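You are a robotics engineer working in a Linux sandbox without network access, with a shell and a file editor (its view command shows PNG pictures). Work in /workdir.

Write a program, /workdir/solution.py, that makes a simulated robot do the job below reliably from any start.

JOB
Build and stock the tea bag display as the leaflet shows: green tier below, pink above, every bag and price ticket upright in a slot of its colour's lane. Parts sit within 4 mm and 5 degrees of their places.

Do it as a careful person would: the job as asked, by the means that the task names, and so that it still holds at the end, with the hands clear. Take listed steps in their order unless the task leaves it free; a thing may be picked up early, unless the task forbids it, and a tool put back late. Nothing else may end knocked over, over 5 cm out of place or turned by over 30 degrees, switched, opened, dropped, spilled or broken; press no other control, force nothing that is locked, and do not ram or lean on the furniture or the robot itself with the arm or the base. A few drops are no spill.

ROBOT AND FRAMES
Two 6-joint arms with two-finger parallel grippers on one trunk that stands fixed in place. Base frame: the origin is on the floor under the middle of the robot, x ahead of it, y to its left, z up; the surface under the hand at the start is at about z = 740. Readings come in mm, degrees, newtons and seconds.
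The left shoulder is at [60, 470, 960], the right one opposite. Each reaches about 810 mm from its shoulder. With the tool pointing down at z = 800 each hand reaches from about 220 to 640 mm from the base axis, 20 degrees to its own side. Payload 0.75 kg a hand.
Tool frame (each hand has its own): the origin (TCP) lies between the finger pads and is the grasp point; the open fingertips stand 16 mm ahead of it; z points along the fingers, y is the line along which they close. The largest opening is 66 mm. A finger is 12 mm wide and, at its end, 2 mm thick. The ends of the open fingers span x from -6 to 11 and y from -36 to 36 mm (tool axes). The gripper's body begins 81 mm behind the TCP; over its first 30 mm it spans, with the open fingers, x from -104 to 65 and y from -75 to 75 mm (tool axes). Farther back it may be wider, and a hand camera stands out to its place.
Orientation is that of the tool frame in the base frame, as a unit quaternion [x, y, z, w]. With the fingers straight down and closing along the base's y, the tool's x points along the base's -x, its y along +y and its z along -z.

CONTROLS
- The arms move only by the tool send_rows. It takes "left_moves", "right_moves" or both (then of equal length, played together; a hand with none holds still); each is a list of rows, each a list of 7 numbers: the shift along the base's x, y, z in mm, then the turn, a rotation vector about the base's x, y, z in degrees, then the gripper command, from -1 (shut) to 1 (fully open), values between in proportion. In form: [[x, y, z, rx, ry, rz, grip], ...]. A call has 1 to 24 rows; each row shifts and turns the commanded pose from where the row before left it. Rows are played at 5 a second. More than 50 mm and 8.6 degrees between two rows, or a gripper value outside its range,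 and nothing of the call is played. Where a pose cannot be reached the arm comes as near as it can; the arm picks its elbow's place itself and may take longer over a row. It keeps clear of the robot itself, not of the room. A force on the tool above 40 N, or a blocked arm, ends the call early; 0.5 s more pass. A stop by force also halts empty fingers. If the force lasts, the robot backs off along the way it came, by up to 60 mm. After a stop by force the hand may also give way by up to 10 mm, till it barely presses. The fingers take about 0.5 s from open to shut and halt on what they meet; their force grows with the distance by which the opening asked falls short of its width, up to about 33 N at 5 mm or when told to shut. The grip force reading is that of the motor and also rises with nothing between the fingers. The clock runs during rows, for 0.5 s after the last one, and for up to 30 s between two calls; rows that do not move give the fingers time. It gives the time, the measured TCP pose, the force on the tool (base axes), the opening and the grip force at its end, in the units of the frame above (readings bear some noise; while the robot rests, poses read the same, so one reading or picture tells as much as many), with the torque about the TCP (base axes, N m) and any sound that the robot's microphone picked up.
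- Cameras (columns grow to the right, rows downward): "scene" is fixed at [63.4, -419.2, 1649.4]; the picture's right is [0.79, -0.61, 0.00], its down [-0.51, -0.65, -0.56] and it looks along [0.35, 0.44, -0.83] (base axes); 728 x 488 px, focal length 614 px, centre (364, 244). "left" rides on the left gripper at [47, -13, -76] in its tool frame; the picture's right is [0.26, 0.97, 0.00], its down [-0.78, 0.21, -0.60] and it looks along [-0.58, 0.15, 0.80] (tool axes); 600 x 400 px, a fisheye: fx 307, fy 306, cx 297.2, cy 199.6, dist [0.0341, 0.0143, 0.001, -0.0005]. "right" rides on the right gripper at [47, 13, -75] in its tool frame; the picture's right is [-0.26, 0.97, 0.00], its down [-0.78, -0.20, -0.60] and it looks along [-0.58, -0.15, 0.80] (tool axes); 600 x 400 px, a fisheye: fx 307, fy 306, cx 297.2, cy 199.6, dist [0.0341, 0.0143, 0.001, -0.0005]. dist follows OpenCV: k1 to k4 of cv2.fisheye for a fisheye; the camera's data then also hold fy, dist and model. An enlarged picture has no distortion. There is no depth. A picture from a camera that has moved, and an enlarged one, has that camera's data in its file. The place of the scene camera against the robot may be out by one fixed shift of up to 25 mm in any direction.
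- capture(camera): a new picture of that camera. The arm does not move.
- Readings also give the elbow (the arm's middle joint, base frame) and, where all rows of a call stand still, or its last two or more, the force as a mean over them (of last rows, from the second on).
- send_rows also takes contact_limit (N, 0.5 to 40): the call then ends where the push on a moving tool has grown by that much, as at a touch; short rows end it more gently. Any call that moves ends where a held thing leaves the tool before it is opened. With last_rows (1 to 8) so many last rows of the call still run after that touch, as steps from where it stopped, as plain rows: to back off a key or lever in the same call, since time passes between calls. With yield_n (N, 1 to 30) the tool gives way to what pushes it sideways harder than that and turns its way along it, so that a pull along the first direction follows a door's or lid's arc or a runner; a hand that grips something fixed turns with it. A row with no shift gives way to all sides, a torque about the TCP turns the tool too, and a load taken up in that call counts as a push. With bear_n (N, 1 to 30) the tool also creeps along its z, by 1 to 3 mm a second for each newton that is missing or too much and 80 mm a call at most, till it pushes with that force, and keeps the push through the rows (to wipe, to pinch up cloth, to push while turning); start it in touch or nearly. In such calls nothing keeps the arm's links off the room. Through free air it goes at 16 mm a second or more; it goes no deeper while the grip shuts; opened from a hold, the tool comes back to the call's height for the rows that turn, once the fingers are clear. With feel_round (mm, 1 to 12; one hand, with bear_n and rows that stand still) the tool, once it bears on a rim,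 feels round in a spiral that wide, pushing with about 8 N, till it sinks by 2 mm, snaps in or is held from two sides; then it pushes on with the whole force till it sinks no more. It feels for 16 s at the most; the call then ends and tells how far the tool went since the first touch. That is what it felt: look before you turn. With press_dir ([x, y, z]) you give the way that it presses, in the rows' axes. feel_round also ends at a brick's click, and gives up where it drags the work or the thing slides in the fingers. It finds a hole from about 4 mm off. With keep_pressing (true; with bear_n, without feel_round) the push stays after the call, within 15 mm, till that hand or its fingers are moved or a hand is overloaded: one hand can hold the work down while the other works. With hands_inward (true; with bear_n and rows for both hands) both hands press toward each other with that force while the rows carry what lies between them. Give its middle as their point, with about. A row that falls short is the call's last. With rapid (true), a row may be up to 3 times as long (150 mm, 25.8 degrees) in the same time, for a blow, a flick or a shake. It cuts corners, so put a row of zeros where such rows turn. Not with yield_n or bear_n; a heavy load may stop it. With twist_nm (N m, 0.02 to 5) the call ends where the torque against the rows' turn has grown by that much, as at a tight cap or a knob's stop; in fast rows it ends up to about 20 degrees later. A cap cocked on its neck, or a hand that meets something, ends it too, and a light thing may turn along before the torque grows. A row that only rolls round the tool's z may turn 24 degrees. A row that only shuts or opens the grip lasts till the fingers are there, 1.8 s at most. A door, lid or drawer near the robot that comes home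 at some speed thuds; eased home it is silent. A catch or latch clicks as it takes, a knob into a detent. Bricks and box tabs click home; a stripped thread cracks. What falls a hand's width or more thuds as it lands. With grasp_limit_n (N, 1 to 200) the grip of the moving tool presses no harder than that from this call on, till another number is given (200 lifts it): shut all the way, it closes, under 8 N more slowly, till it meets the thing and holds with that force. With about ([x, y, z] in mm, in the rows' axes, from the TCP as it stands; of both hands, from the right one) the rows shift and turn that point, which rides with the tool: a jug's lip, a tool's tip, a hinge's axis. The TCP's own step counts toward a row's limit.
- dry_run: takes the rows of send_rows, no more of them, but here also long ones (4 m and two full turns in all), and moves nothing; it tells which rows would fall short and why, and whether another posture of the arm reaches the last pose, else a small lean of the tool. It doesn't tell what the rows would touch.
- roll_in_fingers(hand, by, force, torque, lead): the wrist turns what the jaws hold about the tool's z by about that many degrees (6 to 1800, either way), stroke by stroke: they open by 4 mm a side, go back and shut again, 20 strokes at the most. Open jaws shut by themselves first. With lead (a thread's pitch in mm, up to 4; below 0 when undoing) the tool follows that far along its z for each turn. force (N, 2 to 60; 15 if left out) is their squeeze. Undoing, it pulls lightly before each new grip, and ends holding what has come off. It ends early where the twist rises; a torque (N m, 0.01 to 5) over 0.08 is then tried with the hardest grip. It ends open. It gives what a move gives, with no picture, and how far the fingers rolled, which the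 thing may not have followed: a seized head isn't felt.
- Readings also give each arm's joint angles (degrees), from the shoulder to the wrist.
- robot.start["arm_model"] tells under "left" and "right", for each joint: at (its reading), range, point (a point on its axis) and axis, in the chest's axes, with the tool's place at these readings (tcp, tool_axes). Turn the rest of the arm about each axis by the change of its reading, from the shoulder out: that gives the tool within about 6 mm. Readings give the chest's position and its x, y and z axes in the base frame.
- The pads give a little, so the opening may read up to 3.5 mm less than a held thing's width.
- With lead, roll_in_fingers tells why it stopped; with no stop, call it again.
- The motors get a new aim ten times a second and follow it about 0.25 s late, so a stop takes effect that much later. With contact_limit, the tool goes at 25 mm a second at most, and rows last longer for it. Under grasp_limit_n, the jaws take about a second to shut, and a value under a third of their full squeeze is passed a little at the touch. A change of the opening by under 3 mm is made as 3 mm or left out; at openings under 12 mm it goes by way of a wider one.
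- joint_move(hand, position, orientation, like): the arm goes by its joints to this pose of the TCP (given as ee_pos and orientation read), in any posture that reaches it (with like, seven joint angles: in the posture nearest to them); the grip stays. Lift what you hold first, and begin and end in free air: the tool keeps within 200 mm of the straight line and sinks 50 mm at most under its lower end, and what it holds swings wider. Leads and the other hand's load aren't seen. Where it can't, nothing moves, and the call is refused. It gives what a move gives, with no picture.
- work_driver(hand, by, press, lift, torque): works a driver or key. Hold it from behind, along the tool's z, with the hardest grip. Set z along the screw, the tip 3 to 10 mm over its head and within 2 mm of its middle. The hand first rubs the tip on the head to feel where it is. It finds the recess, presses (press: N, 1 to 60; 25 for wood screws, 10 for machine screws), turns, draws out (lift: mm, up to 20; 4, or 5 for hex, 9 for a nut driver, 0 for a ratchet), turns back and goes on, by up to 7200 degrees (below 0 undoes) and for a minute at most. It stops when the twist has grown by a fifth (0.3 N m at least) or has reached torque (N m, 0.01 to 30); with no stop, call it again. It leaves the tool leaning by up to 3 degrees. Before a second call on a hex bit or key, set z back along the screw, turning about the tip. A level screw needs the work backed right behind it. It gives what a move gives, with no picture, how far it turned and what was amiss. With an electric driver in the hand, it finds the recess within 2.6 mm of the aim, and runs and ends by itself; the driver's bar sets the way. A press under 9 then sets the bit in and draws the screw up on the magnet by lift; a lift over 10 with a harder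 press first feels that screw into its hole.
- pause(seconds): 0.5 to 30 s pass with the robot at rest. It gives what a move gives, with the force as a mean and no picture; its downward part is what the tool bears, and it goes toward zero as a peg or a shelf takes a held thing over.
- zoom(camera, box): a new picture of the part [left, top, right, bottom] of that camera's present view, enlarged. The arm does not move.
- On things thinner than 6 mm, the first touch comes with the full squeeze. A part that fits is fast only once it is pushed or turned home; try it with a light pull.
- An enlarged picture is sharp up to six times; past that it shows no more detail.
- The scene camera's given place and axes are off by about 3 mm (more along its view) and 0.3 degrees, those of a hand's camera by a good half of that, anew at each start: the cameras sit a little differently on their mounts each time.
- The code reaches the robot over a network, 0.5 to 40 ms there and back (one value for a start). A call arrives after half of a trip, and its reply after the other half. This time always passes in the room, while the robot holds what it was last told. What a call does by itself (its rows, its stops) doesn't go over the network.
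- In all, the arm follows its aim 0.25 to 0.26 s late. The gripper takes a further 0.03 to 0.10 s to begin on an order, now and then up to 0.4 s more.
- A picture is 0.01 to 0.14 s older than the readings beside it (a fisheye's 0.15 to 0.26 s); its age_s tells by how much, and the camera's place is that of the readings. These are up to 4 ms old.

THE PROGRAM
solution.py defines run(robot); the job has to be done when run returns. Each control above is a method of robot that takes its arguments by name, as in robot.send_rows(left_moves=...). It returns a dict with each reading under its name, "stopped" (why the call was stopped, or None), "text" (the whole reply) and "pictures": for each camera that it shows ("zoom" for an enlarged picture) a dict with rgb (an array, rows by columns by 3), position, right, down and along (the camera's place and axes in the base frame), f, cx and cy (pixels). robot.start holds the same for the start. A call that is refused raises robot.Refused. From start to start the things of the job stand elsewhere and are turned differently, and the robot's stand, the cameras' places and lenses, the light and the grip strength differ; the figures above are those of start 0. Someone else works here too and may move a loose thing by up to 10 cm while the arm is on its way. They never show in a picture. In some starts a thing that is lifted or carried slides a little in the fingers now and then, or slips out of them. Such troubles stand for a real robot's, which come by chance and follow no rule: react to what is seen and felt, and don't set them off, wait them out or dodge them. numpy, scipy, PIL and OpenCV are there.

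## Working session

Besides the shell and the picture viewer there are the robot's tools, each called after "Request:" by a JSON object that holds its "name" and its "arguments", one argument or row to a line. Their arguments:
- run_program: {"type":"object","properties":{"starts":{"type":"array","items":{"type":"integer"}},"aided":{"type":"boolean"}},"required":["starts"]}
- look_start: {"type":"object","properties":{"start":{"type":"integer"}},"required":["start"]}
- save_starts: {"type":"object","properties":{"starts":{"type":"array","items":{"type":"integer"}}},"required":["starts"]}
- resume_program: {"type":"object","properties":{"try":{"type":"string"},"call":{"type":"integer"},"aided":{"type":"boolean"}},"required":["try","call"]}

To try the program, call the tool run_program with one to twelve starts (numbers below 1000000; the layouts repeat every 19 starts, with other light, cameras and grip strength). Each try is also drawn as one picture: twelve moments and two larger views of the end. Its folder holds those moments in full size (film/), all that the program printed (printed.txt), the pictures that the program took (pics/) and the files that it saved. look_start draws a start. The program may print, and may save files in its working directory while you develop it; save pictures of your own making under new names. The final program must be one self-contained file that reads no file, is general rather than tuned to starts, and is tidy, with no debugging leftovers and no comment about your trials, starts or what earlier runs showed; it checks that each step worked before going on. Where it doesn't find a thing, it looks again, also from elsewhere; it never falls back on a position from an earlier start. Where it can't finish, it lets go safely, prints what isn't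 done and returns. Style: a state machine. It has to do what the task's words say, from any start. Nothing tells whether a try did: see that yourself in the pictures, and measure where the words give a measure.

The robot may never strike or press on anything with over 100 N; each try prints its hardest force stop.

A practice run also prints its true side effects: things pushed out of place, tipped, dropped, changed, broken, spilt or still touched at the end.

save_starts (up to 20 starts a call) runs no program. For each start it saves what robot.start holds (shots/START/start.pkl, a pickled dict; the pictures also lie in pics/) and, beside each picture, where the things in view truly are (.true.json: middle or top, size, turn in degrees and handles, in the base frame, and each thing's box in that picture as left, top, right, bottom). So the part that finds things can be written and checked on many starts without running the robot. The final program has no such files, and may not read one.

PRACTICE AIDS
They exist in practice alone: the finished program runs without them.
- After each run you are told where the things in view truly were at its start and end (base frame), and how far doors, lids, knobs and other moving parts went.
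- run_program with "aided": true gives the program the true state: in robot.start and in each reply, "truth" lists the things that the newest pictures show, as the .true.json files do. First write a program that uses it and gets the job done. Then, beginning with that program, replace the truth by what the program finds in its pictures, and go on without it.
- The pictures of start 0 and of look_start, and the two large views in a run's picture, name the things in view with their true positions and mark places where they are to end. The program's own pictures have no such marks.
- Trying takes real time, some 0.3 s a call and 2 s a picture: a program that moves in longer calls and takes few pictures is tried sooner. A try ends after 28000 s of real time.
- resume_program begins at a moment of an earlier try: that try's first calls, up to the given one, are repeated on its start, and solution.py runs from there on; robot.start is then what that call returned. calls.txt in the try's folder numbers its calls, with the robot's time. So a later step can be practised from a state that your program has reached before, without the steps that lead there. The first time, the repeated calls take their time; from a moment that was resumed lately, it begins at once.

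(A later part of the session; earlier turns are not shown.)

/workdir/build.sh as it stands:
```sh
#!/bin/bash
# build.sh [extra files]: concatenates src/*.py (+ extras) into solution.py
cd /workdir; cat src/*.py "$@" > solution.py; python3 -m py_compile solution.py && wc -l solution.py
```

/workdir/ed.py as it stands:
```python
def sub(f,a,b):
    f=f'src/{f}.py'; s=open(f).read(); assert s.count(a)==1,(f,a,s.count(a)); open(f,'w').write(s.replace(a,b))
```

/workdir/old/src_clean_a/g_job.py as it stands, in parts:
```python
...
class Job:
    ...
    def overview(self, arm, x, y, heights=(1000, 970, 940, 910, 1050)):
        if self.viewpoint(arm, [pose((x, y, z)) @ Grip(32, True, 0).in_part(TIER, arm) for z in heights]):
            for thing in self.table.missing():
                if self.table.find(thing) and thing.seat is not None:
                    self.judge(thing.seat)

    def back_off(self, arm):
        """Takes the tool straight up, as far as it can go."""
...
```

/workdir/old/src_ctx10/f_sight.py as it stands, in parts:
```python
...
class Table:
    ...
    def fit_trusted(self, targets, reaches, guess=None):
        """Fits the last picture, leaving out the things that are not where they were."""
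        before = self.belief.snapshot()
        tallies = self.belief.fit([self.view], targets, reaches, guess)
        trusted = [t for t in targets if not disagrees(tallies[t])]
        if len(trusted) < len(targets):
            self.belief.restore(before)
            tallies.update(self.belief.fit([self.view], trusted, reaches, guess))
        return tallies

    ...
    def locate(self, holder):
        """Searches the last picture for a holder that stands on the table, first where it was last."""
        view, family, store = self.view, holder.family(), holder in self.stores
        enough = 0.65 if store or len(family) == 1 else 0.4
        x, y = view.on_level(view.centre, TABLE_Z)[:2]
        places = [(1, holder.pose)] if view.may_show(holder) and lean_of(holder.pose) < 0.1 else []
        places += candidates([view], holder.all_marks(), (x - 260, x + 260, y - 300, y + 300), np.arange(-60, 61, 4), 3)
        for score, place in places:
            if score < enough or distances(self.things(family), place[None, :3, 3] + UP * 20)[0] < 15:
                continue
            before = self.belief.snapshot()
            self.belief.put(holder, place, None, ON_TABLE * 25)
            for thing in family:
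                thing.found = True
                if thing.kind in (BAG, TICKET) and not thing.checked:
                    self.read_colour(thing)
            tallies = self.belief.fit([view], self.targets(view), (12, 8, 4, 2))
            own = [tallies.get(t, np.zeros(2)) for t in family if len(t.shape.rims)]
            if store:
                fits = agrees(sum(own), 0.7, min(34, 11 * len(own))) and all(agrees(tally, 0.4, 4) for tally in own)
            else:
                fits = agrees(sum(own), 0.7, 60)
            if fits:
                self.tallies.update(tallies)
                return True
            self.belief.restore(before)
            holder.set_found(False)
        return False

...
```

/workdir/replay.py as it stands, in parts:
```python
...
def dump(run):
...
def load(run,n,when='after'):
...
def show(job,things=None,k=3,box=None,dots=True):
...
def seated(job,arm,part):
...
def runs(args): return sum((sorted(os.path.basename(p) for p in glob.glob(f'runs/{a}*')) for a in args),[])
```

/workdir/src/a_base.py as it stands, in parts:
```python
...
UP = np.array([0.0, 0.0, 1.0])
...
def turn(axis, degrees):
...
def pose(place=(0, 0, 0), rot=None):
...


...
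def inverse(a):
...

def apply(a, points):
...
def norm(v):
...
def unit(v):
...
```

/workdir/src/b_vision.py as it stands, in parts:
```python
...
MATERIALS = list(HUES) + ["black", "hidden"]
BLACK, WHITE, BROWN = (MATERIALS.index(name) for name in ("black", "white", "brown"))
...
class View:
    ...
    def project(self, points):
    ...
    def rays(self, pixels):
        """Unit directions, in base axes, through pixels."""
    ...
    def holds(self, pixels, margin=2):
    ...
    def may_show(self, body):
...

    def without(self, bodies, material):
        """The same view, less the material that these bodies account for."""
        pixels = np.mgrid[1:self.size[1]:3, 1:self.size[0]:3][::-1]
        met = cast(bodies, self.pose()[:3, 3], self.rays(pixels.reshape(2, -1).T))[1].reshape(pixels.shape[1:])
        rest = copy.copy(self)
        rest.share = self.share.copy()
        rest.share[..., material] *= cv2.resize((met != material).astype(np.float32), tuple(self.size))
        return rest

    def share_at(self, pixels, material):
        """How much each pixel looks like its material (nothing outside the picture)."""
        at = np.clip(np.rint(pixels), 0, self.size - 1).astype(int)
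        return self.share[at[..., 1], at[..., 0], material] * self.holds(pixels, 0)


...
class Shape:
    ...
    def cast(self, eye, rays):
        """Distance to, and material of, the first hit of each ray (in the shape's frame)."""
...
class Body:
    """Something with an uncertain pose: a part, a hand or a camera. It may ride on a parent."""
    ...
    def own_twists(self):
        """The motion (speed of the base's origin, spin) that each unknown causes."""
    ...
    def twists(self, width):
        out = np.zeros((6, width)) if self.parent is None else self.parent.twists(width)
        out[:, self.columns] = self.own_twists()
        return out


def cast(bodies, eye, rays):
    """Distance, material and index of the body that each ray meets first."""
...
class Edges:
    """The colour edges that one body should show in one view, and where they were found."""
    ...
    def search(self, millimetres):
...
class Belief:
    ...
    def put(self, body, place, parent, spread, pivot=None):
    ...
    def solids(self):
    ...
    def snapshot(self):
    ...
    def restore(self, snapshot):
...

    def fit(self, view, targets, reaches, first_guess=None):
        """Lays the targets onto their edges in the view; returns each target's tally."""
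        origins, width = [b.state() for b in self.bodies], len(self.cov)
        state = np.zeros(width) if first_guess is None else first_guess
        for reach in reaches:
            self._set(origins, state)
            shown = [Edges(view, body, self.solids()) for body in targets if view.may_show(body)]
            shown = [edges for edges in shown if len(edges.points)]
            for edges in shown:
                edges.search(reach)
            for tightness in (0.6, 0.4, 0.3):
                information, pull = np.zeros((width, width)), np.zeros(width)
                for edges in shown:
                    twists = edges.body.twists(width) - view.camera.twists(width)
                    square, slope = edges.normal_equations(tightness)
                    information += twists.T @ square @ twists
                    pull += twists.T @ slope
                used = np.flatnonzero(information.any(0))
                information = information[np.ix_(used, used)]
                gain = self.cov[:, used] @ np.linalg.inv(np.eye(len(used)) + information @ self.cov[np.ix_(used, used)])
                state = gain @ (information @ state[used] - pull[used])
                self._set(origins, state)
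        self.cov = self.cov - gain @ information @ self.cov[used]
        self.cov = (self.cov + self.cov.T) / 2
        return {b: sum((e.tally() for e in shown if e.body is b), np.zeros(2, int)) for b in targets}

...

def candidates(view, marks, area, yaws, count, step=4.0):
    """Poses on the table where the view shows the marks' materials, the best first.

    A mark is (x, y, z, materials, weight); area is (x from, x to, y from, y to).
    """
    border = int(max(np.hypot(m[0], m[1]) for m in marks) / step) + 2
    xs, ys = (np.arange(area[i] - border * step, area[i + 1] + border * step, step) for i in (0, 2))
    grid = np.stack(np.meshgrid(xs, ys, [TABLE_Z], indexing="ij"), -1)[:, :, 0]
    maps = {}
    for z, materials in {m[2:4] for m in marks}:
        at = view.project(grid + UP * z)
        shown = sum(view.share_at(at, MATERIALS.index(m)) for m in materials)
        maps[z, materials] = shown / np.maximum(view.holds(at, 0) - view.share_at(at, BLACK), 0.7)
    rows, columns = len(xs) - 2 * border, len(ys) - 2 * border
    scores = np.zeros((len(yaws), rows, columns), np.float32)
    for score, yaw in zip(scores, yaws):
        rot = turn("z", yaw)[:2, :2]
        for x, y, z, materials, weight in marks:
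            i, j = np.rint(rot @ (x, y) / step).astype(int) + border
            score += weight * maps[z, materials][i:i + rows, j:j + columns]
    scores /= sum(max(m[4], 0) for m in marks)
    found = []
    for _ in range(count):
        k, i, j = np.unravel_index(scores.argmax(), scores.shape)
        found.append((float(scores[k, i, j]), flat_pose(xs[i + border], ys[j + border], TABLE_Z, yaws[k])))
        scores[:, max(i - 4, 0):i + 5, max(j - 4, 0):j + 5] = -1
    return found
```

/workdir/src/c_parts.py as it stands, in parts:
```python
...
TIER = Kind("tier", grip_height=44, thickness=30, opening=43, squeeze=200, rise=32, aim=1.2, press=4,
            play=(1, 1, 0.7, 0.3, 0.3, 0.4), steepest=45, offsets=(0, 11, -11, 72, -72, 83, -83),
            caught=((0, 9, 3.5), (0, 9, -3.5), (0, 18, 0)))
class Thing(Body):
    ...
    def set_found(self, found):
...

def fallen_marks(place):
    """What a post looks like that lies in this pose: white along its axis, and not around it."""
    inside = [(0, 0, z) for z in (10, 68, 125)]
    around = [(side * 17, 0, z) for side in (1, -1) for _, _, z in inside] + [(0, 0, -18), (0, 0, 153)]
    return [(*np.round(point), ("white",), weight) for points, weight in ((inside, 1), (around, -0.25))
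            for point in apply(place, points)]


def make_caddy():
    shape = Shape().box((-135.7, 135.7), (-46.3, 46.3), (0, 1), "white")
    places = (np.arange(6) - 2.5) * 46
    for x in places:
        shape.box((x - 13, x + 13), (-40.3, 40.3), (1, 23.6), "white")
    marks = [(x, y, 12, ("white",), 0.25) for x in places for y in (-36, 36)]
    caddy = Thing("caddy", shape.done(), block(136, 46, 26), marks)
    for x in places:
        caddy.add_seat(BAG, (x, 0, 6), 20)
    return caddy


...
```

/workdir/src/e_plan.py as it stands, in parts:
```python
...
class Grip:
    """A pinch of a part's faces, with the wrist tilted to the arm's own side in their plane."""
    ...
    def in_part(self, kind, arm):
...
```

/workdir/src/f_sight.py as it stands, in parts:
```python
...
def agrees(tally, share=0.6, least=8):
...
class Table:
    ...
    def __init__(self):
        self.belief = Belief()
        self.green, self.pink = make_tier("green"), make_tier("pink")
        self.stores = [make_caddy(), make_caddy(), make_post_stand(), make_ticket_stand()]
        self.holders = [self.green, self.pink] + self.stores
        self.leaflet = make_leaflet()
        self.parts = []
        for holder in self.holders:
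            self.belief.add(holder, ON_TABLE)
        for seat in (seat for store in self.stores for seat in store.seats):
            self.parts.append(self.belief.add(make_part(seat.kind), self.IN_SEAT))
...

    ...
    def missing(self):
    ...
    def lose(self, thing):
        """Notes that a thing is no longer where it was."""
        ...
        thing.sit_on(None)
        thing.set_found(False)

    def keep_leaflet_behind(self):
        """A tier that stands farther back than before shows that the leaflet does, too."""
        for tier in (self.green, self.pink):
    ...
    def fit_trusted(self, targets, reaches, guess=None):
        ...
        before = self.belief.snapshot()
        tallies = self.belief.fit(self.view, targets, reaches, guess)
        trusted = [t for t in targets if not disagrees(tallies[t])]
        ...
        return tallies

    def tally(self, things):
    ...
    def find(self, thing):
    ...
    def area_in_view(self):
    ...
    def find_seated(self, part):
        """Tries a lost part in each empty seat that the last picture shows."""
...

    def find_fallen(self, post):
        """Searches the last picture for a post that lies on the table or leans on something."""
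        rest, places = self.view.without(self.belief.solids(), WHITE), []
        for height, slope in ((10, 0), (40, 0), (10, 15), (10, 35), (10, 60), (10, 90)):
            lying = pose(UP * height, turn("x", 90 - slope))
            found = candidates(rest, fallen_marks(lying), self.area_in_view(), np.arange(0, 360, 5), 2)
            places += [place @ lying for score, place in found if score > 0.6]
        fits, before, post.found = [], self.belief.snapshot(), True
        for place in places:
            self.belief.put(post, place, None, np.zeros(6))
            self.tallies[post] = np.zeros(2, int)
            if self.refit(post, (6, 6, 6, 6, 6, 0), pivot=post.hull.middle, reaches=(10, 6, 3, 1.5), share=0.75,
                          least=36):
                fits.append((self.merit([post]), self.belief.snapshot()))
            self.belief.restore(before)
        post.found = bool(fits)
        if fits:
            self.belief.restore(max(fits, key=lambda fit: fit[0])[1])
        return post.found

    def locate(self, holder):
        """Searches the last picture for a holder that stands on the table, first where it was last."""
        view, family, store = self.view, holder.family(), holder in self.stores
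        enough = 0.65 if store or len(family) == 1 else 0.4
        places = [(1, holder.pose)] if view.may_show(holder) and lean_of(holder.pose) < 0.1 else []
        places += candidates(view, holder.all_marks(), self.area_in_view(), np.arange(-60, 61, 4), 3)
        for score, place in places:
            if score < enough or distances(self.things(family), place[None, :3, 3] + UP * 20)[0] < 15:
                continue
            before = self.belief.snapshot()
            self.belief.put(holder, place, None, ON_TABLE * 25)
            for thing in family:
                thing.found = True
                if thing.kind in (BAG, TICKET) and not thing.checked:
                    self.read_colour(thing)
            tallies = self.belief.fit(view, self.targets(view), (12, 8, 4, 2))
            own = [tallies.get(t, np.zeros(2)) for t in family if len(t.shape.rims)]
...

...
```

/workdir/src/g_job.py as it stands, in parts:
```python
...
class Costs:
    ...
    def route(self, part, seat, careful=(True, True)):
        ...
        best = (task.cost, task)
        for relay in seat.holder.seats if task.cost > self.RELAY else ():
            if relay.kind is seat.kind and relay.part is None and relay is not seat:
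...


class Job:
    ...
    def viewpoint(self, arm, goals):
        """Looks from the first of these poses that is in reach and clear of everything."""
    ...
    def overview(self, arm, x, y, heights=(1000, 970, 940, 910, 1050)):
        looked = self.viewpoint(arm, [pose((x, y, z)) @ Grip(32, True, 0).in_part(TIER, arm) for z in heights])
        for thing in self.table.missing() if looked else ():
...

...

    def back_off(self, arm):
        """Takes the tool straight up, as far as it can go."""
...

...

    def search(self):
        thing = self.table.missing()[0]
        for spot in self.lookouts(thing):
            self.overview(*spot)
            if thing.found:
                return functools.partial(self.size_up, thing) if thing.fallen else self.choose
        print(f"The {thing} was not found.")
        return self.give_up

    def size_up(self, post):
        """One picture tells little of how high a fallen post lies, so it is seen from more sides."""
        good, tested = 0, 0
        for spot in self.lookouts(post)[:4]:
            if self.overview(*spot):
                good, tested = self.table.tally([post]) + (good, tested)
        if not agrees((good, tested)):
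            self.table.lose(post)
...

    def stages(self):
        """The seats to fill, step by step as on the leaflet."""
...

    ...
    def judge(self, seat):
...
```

View /workdir/m.png

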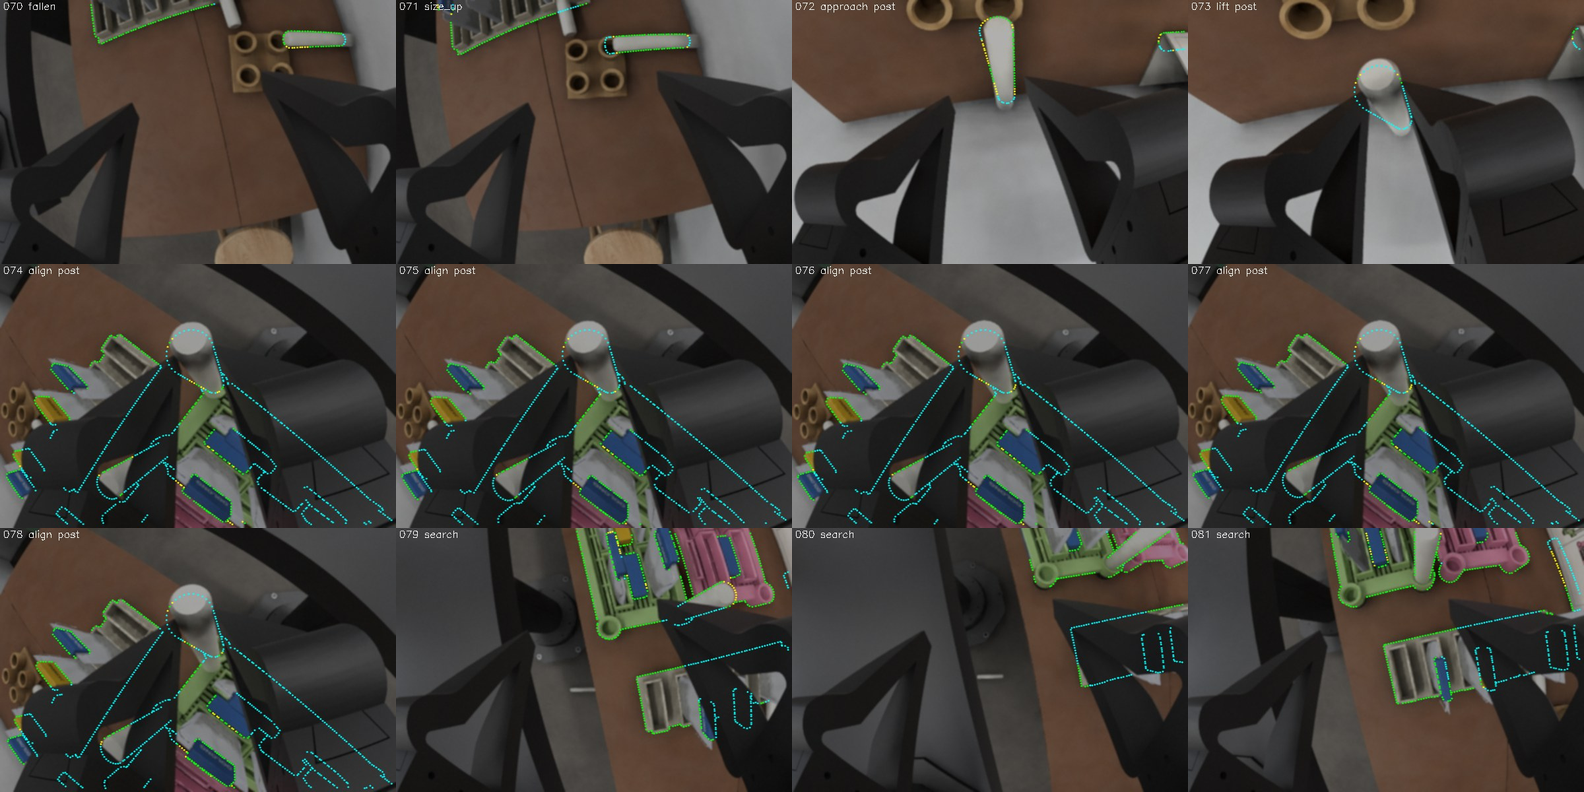

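```bash
cd /workdir && cat > t_tmp.py <<'EOF'
from ed import sub
import re
def between(f,a,b,new):
    s=open(f'src/{f}.py').read(); i=s.index(a); j=s.index(b,i); open(f'src/{f}.py','w').write(s[:i]+new+s[j:])
between('b_vision','    def without(self, bodies','    def share_at','''    def remainder(self, bodies):
        """A lasting copy of the view, blacked out where these bodies are white or hide what is behind them."""
        pixels = np.mgrid[1:self.size[1]:3, 1:self.size[0]:3][::-1]
        met = cast(bodies, self.pose()[:3, 3], self.rays(pixels.reshape(2, -1).T))[1].reshape(pixels.shape[1:])
        known = cv2.resize(((met == WHITE) | (met > BLACK)).astype(np.float32), tuple(self.size)) > 0
        rest = copy.copy(self)
        rest.camera = Body("camera", None, self.pose())
        rest.share = np.where(known[..., None], np.arange(BLACK + 1) == BLACK, self.share)
        return rest

''')
sub('b_vision','''        out[:, self.columns] = self.own_twists()
''','''        if self.columns is not None:
            out[:, self.columns] = self.own_twists()
''')
sub('b_vision','''    def fit(self, view, targets, reaches, first_guess=None):
        """Lays the targets onto their edges in the view; returns each target's tally."""''','''    def fit(self, views, targets, reaches, first_guess=None):
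        """Lays the targets onto their edges in the views; returns each target's tally."""''')
sub('b_vision','for body in targets if view.may_show(body)]','for view in views for body in targets if view.may_show(body)]')
sub('b_vision','- view.camera.twists(width)','- edges.view.camera.twists(width)')
sub('b_vision','''def candidates(view, marks, area, yaws, count, step=4.0):
    """Poses on the table where the view shows the marks' materials, the best first.''','''def candidates(views, marks, area, yaws, count, step=4.0):
    """Poses on the table where the views show the marks' materials, the best first.''')
sub('b_vision','''        at = view.project(grid + UP * z)
        shown = sum(view.share_at(at, MATERIALS.index(m)) for m in materials)
        maps[z, materials] = shown / np.maximum(view.holds(at, 0) - view.share_at(at, BLACK), 0.7)
''','''        shown = open_to_view = 0
        for view in views:
            at = view.project(grid + UP * z)
            shown += sum(view.share_at(at, MATERIALS.index(m)) for m in materials)
            open_to_view += view.holds(at, 0) - view.share_at(at, BLACK)
        maps[z, materials] = shown / np.maximum(open_to_view, 0.7)
''')
between('c_parts','def fallen_marks','def make_caddy','''def fallen_marks(place):
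    """What a post in this pose looks like: white along its axis and not around it. Its far end may be hidden."""
    points = [((0, 0, -12), -0.7)]
    for z, weight in ((8, 1), (32, 1), (70, 0.3), (120, 0.3)):
        points += [((0, 0, z), weight), ((18, 0, z), -weight / 2), ((-18, 0, z), -weight / 2)]
    return [(*np.round(apply(place, point)), ("white",), weight) for point, weight in points]


''')
s=open('src/f_sight.py').read()
s=s.replace('fit(self.view,','fit([self.view],').replace('fit(view,','fit([view],').replace('candidates(view,','candidates([view],')
open('src/f_sight.py','w').write(s)
between('f_sight','    def find_fallen','    def locate','''    def find_fallen(self, post):
        """Searches the latest pictures for a post that lies or leans somewhere. It has to show from two sides."""
        known = self.belief.solids() + [Body("leaflet", self.leaflet.hull, self.leaflet.pose)]
        views = self.sightings = self.sightings[-5:] + [self.view.remainder(known)]
        places, fits, before = [], [], self.belief.snapshot()
        for height, slope in ((12, 0), (40, 0), (10, 15), (10, 35), (10, 60), (10, 90)) if len(views) > 1 else ():
            lying = pose(UP * height, turn("x", 90 - slope))
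            found = candidates(views, fallen_marks(lying), self.area_in_view(), np.arange(0, 360, 5), 2)
            places += [place @ lying for score, place in found if score > 0.5]
        post.found = True
        for place in places:
            self.belief.put(post, place, None, (6, 8, 6, 8, 8, 0))
            good, tested = self.belief.fit(views, [post], (10, 6, 4, 2, 1.5))[post]
            if agrees((good, tested), 0.7, 50) and self.parallax(post, views) > 14:
                fits.append((2 * good - tested, post.pose))
            self.belief.restore(before)
        post.found = bool(fits)
        if fits:
            self.belief.put(post, max(fits, key=lambda fit: fit[0])[1], None, (1, 1.5, 1.5, 1, 1, 0), post.hull.middle)
        return post.found

    def parallax(self, post, views):
        """The widest angle about a post's axis between two views that show it."""
        sides = []
        for view in views:
            edges = Edges(view, post, self.belief.solids())
            if len(edges.points):
                edges.search(1.5)
                if agrees(edges.tally(), least=16):
                    sides.append(unit(apply(inverse(post.pose), view.pose()[:3, 3])[:2]))
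        return np.degrees(np.arccos(min([a @ b for a, b in itertools.combinations(sides, 2)] + [1])))

''')
sub('f_sight','''        self.parts = []
''','''        self.parts, self.sightings = [], []
''')
sub('f_sight','''        thing.set_found(False)

    def keep''','''        thing.set_found(False)
        self.sightings = []

    def keep''')
between('g_job','    def search(self):','    def stages','''    def search(self):
        """Looks for what is missing: first where it was last, then all over the table."""
        thing = self.table.missing()[0]
        x, y = thing.place()[:2]
        free = sorted((arm for arm in self.arms if arm.load is None), key=lambda arm: -arm.outward * y)
        near = [(arm, x + ahead, y + arm.outward * aside, (910, 940, 970, 1000, 1050))
                for arm in free for ahead, aside in ((0, 20), (-70, 80), (60, 80), (0, -60)) if x > 0]
        far = [(arm, x, arm.outward * y) for arm in free for x, y in self.OVERVIEWS[::-1]]
        for spot in near + far:
            self.overview(*spot)
            if thing.found:
                return self.choose
        print(f"The {thing} was not found.")
        return self.give_up

''')
between('g_job','        looked = self.viewpoint','    def back_off','''        if self.viewpoint(arm, [pose((x, y, z)) @ Grip(32, True, 0).in_part(TIER, arm) for z in heights]):
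            for thing in self.table.missing():
                if self.table.find(thing) and thing.seat is not None:
                    self.judge(thing.seat)

''')
sub('g_job','''        for relay in seat.holder.seats if task.cost > self.RELAY else ():''','''        holders = [seat.holder] + (self.table.stores if part.fallen else [])
        for relay in (relay for holder in holders for relay in holder.seats if task.cost > self.RELAY):''')
EOF
python3 t_tmp.py && ./build.sh && cat > t_ff.py <<'EOF'
"""replays find_fallen on the looks after each forced drop"""
from replay import *
import re,time
ims=[]
for run in runs(sys.argv[1:]):
    L=open(f'runs/{run}/log.txt').read().split('\n'); D=dump(run); last=0; drops=[]
    for l in L:
        m=re.match(r'   look (\d+)',l)
        if m: last=int(m.group(1))
        if l.startswith('DROP'): drops.append(last+1)
    for n0 in drops:
        sight=[]; res='none'; t0=time.time(); pi=D['looks'][n0-1]['part']
        for n in range(n0,min(n0+16,len(D['looks']))):
            if D['looks'][n]['state'] not in('search','size_up'): res+=' (ended)'; break
            job,arm,_=load(run,n); seated(job,arm,None); t=job.table; post=job.belief.bodies[pi]
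            g=D['looks'][14]['after'][0][0][0]; t.leaflet.pose=pose([l for l in D['looks'] if l['state']=='survey'][-1]['after'][0][0][0][:3,3]+(88,0,0)); t.leaflet.found=True
            t.lose(post); t.sightings=sight
            if t.find_seated(post): res='seated'; break
            ok=t.find_fallen(post); sight=t.sightings
            if ok:
                e=apply(post.pose,[(0,0,0),(0,0,135)]); c=e.mean(0)
                tr=[np.array(x['centre']) for cn,T in D.get('truth',[]) if cn>=D['looks'][n]['call'] for x in (T['things'] if isinstance(T,dict) else T) if 'post' in x['name']][:4]
                tr=min(tr,key=lambda p:norm(p-c)) if tr else c*0
                res=f'{e[0].round()} {e[1].round()} par {t.parallax(post,sight):.0f} '+(f'err {c-tr}' if norm(c-tr)<25 else '')
                ims.append(show(job,[post],1)); break
        print(run,n0,f'+{n-n0}',res,f'{time.time()-t0:.0f}s',flush=True)
if ims:
    ims+=[ims[0]*0]*(-len(ims)%4); im=np.vstack([np.hstack(ims[i:i+4]) for i in range(0,len(ims),4)]); cv2.imwrite('m.png',cv2.resize(im,None,fx=.66,fy=.66,interpolation=cv2.INTER_AREA)[...,::-1])
EOF
./py t_ff.py 037
```

```text
2092 solution.py
037_start1 46 +3 [ 552. -389.  750.] [ 553. -257.  778.] par 24 err [-3.46 -7.47  8.15] 3s
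037_start1 55 +0 seated 0s
037_start1 62 +0 seated 0s
037_start1 69 +1 [ 609. -430.  780.] [ 742. -443.  762.] par 15 err [-6.09 -7.35  5.14] 1s
037_start174 53 +2 [ 586. -386.  753.] [ 583. -251.  760.] par 14 err [ 1.28 -2.33  0.86] 2s
037_start174 62 +4 [ 586. -386.  749.] [ 578. -253.  774.] par 31 err [-0.73 -3.32  5.34] 4s
037_start2 46 +0 seated 0s
037_start2 53 +0 seated 0s
037_start2 60 +0 seated 0s
037_start2 63 +0 seated 0s
037_start4 52 +2 [ 374. -358.  752.] [ 377. -224.  766.] par 25 err [-2.34  1.    2.99] 2s
037_start4 78 +0 seated 0s
037_start4 85 +6 [ 632. -248.  746.] [ 630. -113.  749.] par 26  8s
037_start5 64 +2 [ 435. -235.  752.] [ 515. -340.  779.] par 20 err [-1.59 -4.7  -1.57] 2s
037_start5 71 +3 [ 528. -250.  745.] [ 398. -234.  777.] par 27 err [-1.83 -2.95 -1.56] 3s
037_start5 90 +2 [ 532. -507.  751.] [ 531. -376.  784.] par 14  2s
037_start5 110 +3 [ 609. -339.  751.] [ 484. -367.  793.] par 18  3s
037_start7 54 +0 seated 0s
037_start7 57 +0 seated 0s
037_start7 60 +1 [ 487. -259.  738.] [ 469. -146.  809.] par 15 err [ 6.96 -6.52  0.17] 1s
```

View /workdir/m.png

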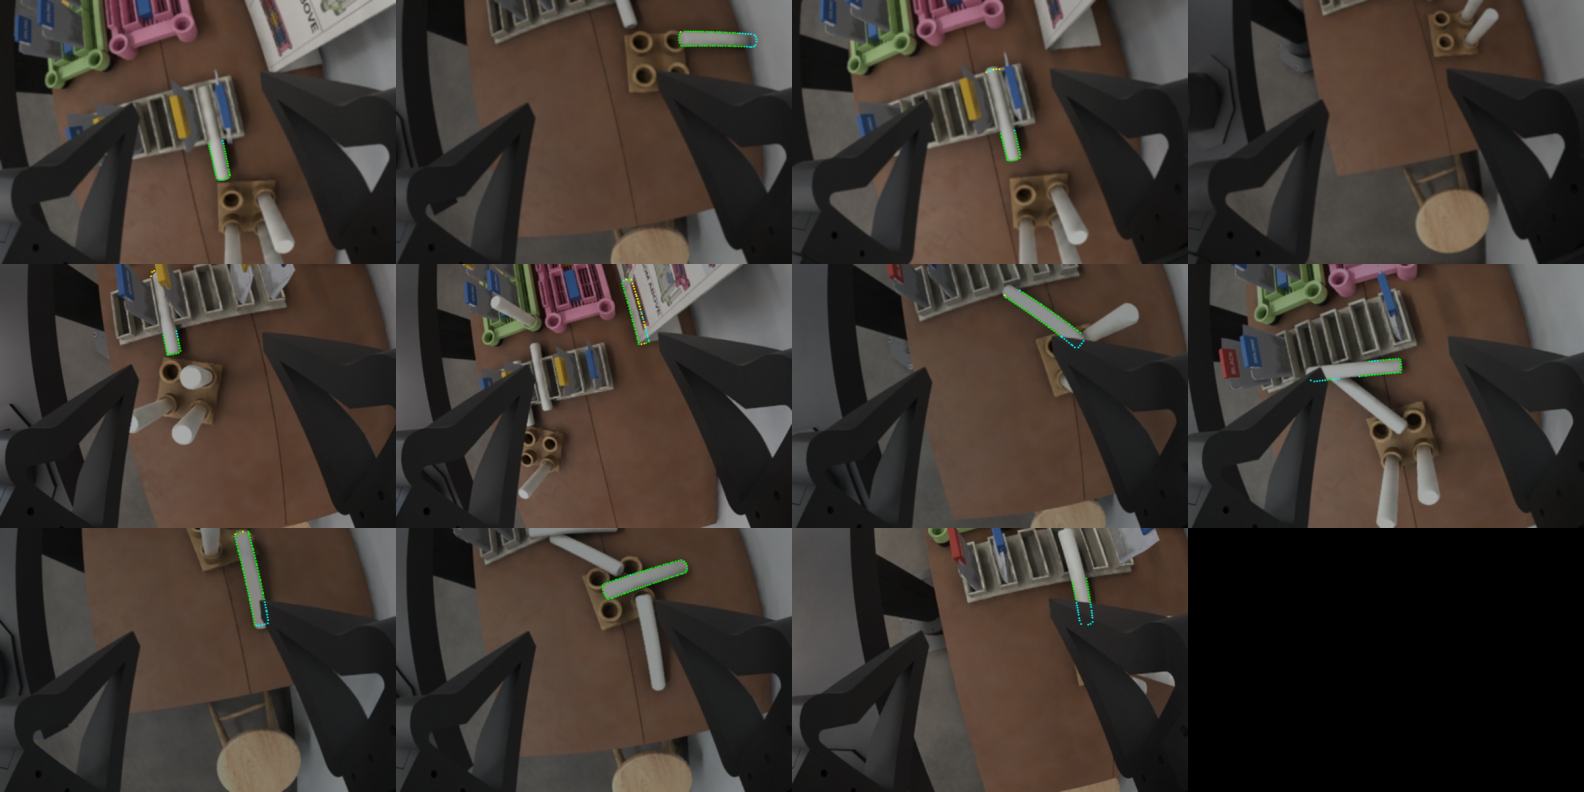

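```bash
cd /workdir && grep "located green" runs/037_start4/log.txt | cut -c1-100; head -12 runs/037_start4/log.txt | cut -c1-120 | grep -i "TASK"; python3 - <<'EOF'
import glob,re,numpy as np
R={'lift':[], 'align':[]}
for f in glob.glob('runs/03[124]_*/log.txt'):
    task=state=''
    for l in open(f):
        if l.startswith('TASK'): task=l.split()[2]
        m=re.match(r'  (\w+) c\d+',l)
        if m: state=m.group(1)
        m=re.search(r'part \[\s*(\d+)\s+(\d+)\] inhand',l)
        if m and task=='post' and state in R: R[state].append((int(m.group(1)),int(m.group(2))))
for k,v in R.items():
    v=np.array(v); print(k,len(v),np.percentile(v[:,1],[5,50,95]),np.percentile(v[:,0]/np.maximum(v[:,1],1),[1,5,25,50,75]).round(2))
EOF
grep -h "inhand" runs/037_start5/log.txt | tail -9 | cut -c1-200
```

```text
   located green tier [541.2 -55.2  -2.2] ['green [88 90]']
lift 158 [13.   21.   32.15] [0.52 0.65 0.79 0.89 0.94]
align 169 [10.4 21.  32. ] [0.31 0.47 0.74 0.84 0.91]
   look 70 c308 0.3s hand [ 0.1  0.  -0.   0.  -0.1  0.2] all [177 257] part [26 27] inhand [-0.  -0.4  1.4  0.   0.2 -0. ] sd [0.6 0.6 0.5] BAD post[ 1 29]
   look 89 c376 0.2s hand [ 0.1 -0.2 -0.1 -0.1  0.1  0.1] all [133 209] part [28 29] inhand [ 0.1 -0.3  1.8 -0.  -0.   0. ] sd [0.5 0.4 0.4] BAD post[ 2 38] post[17 44]
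   look 109 c449 0.2s hand [ 0.1 -0.1 -0.  -0.1  0.   0. ] all [120 193] part [16 19] inhand [-0.  -0.5 -0.7  0.1 -0.  -0. ] sd [0.6 0.7 0.5] BAD pink tier[ 7 13] post[ 0 62]
   look 117 c482 0.2s hand [-0.  -0.2 -0.5 -0.1 -0.   0. ] all [245 269] part [48 52] inhand [ 0.1 -2.2 -1.  -0.3 -0.4 -0.1] sd [1.  0.3 0.7] 
   look 118 c486 0.4s hand [-0.1  0.4 -0.1 -0.2  0.1  0.1] all [406 513] part [53 60] inhand [ 0.1 -1.9  0.5 -0.6 -0.4 -0. ] sd [0.3 0.4 0.5] BAD red tea bag[ 9 16] red tea bag[ 0 14] blue tea bag[ 6 
   look 121 c502 0.3s hand [ 0.2  0.2 -0.  -0.  -0.2  0.1] all [248 316] part [61 64] inhand [ 0.1 -0.6  1.1 -0.5 -0.5 -0.1] sd [0.5 0.3 0.6] BAD post[15 68]
   look 122 c507 0.3s hand [ 0.8 -0.5  0.1 -0.  -0.2  0.2] all [259 305] part [39 43] inhand [ 0.1 -0.7  1.2 -0.5 -0.5 -0.1] sd [0.4 0.3 0.5] BAD post[17 35]
   look 125 c524 0.5s hand [ 0.1 -0.  -0.3 -0.  -0.1 -0.1] all [ 50 123] part [ 3 37] inhand [ 0.  -0.2 -1.4 -0.1 -0.  -0. ] sd [0.7 1.4 3.6] BAD post[ 3 37]
   look 126 c529 0.3s hand [-0.5 -0.2 -0.2 -0.1 -0.2  0.1] all [395 456] part [24 29] inhand [ 0.   0.2 -1.3  0.2  0.1 -0. ] sd [0.5 0.5 1.1] BAD blue price ticket[11 19]
```

```bash
cd /workdir && ls && wc -l src/*.py && md5sum solution.py old/solution_clean_a.py && ls runs | tail -20
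```

```text
__pycache__
a.txt
b.txt
brief.py
build.sh
dbg.py
dev.py
e1.py
e2.py
ed.py
ev.py
exp1.py
exp2.py
exp3.py
exp4.py
exp5.py
exp6.py
exp7.py
geo_poses.pkl
geo_poses2.pkl
geofit.py
layouts.pkl
m.png
m1.txt
m2.txt
mock.py
mock2.py
mont.py
o1.txt
o2.txt
old
pics
py
replay.py
resume.py
runs
shots
snapl.py
solution.py
src
start0
t1.py
t2.py
t_align.py
t_appr.py
t_appr2.py
t_cal.py
t_col.py
t_col2.py
t_dims.py
t_err.py
t_err2.py
t_ex.py
t_ex2.py
t_fall.py
t_far.py
t_ff.py
t_fr.py
t_fr2.py
t_fr3.py
t_gal.py
t_geo.py
t_geo2.py
t_high.py
t_insp.py
t_insp2.py
t_jam.py
t_kin.py
t_lag.py
t_lay.py
t_leaf.py
t_loc.py
t_mc.py
t_mk.py
t_moved.py
t_mv.py
t_reach.py
t_rect.py
t_reg.py
t_rot.py
t_route.py
t_shove.py
t_sl2.py
t_slide.py
t_slip.py
t_sw.py
t_tally.py
t_tier.py
t_tmp.py
t_ver.py
   77 src/a_base.py
  467 src/b_vision.py
  264 src/c_parts.py
  246 src/d_arm.py
  174 src/e_plan.py
  295 src/f_sight.py
  569 src/g_job.py
 2092 total
ab34041c359f34ffb4fc9148e630a437  solution.py
cfaf3d1a5f5262cf0c02844abd362517  old/solution_clean_a.py
035_start165
035_start166
036_start172
036_start173
036_start174
036_start175
036_start176
036_start177
036_start178
036_start179
036_start180
036_start181
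036_start182
036_start183
037_start1
037_start174
037_start2
037_start4
037_start5
037_start7
```

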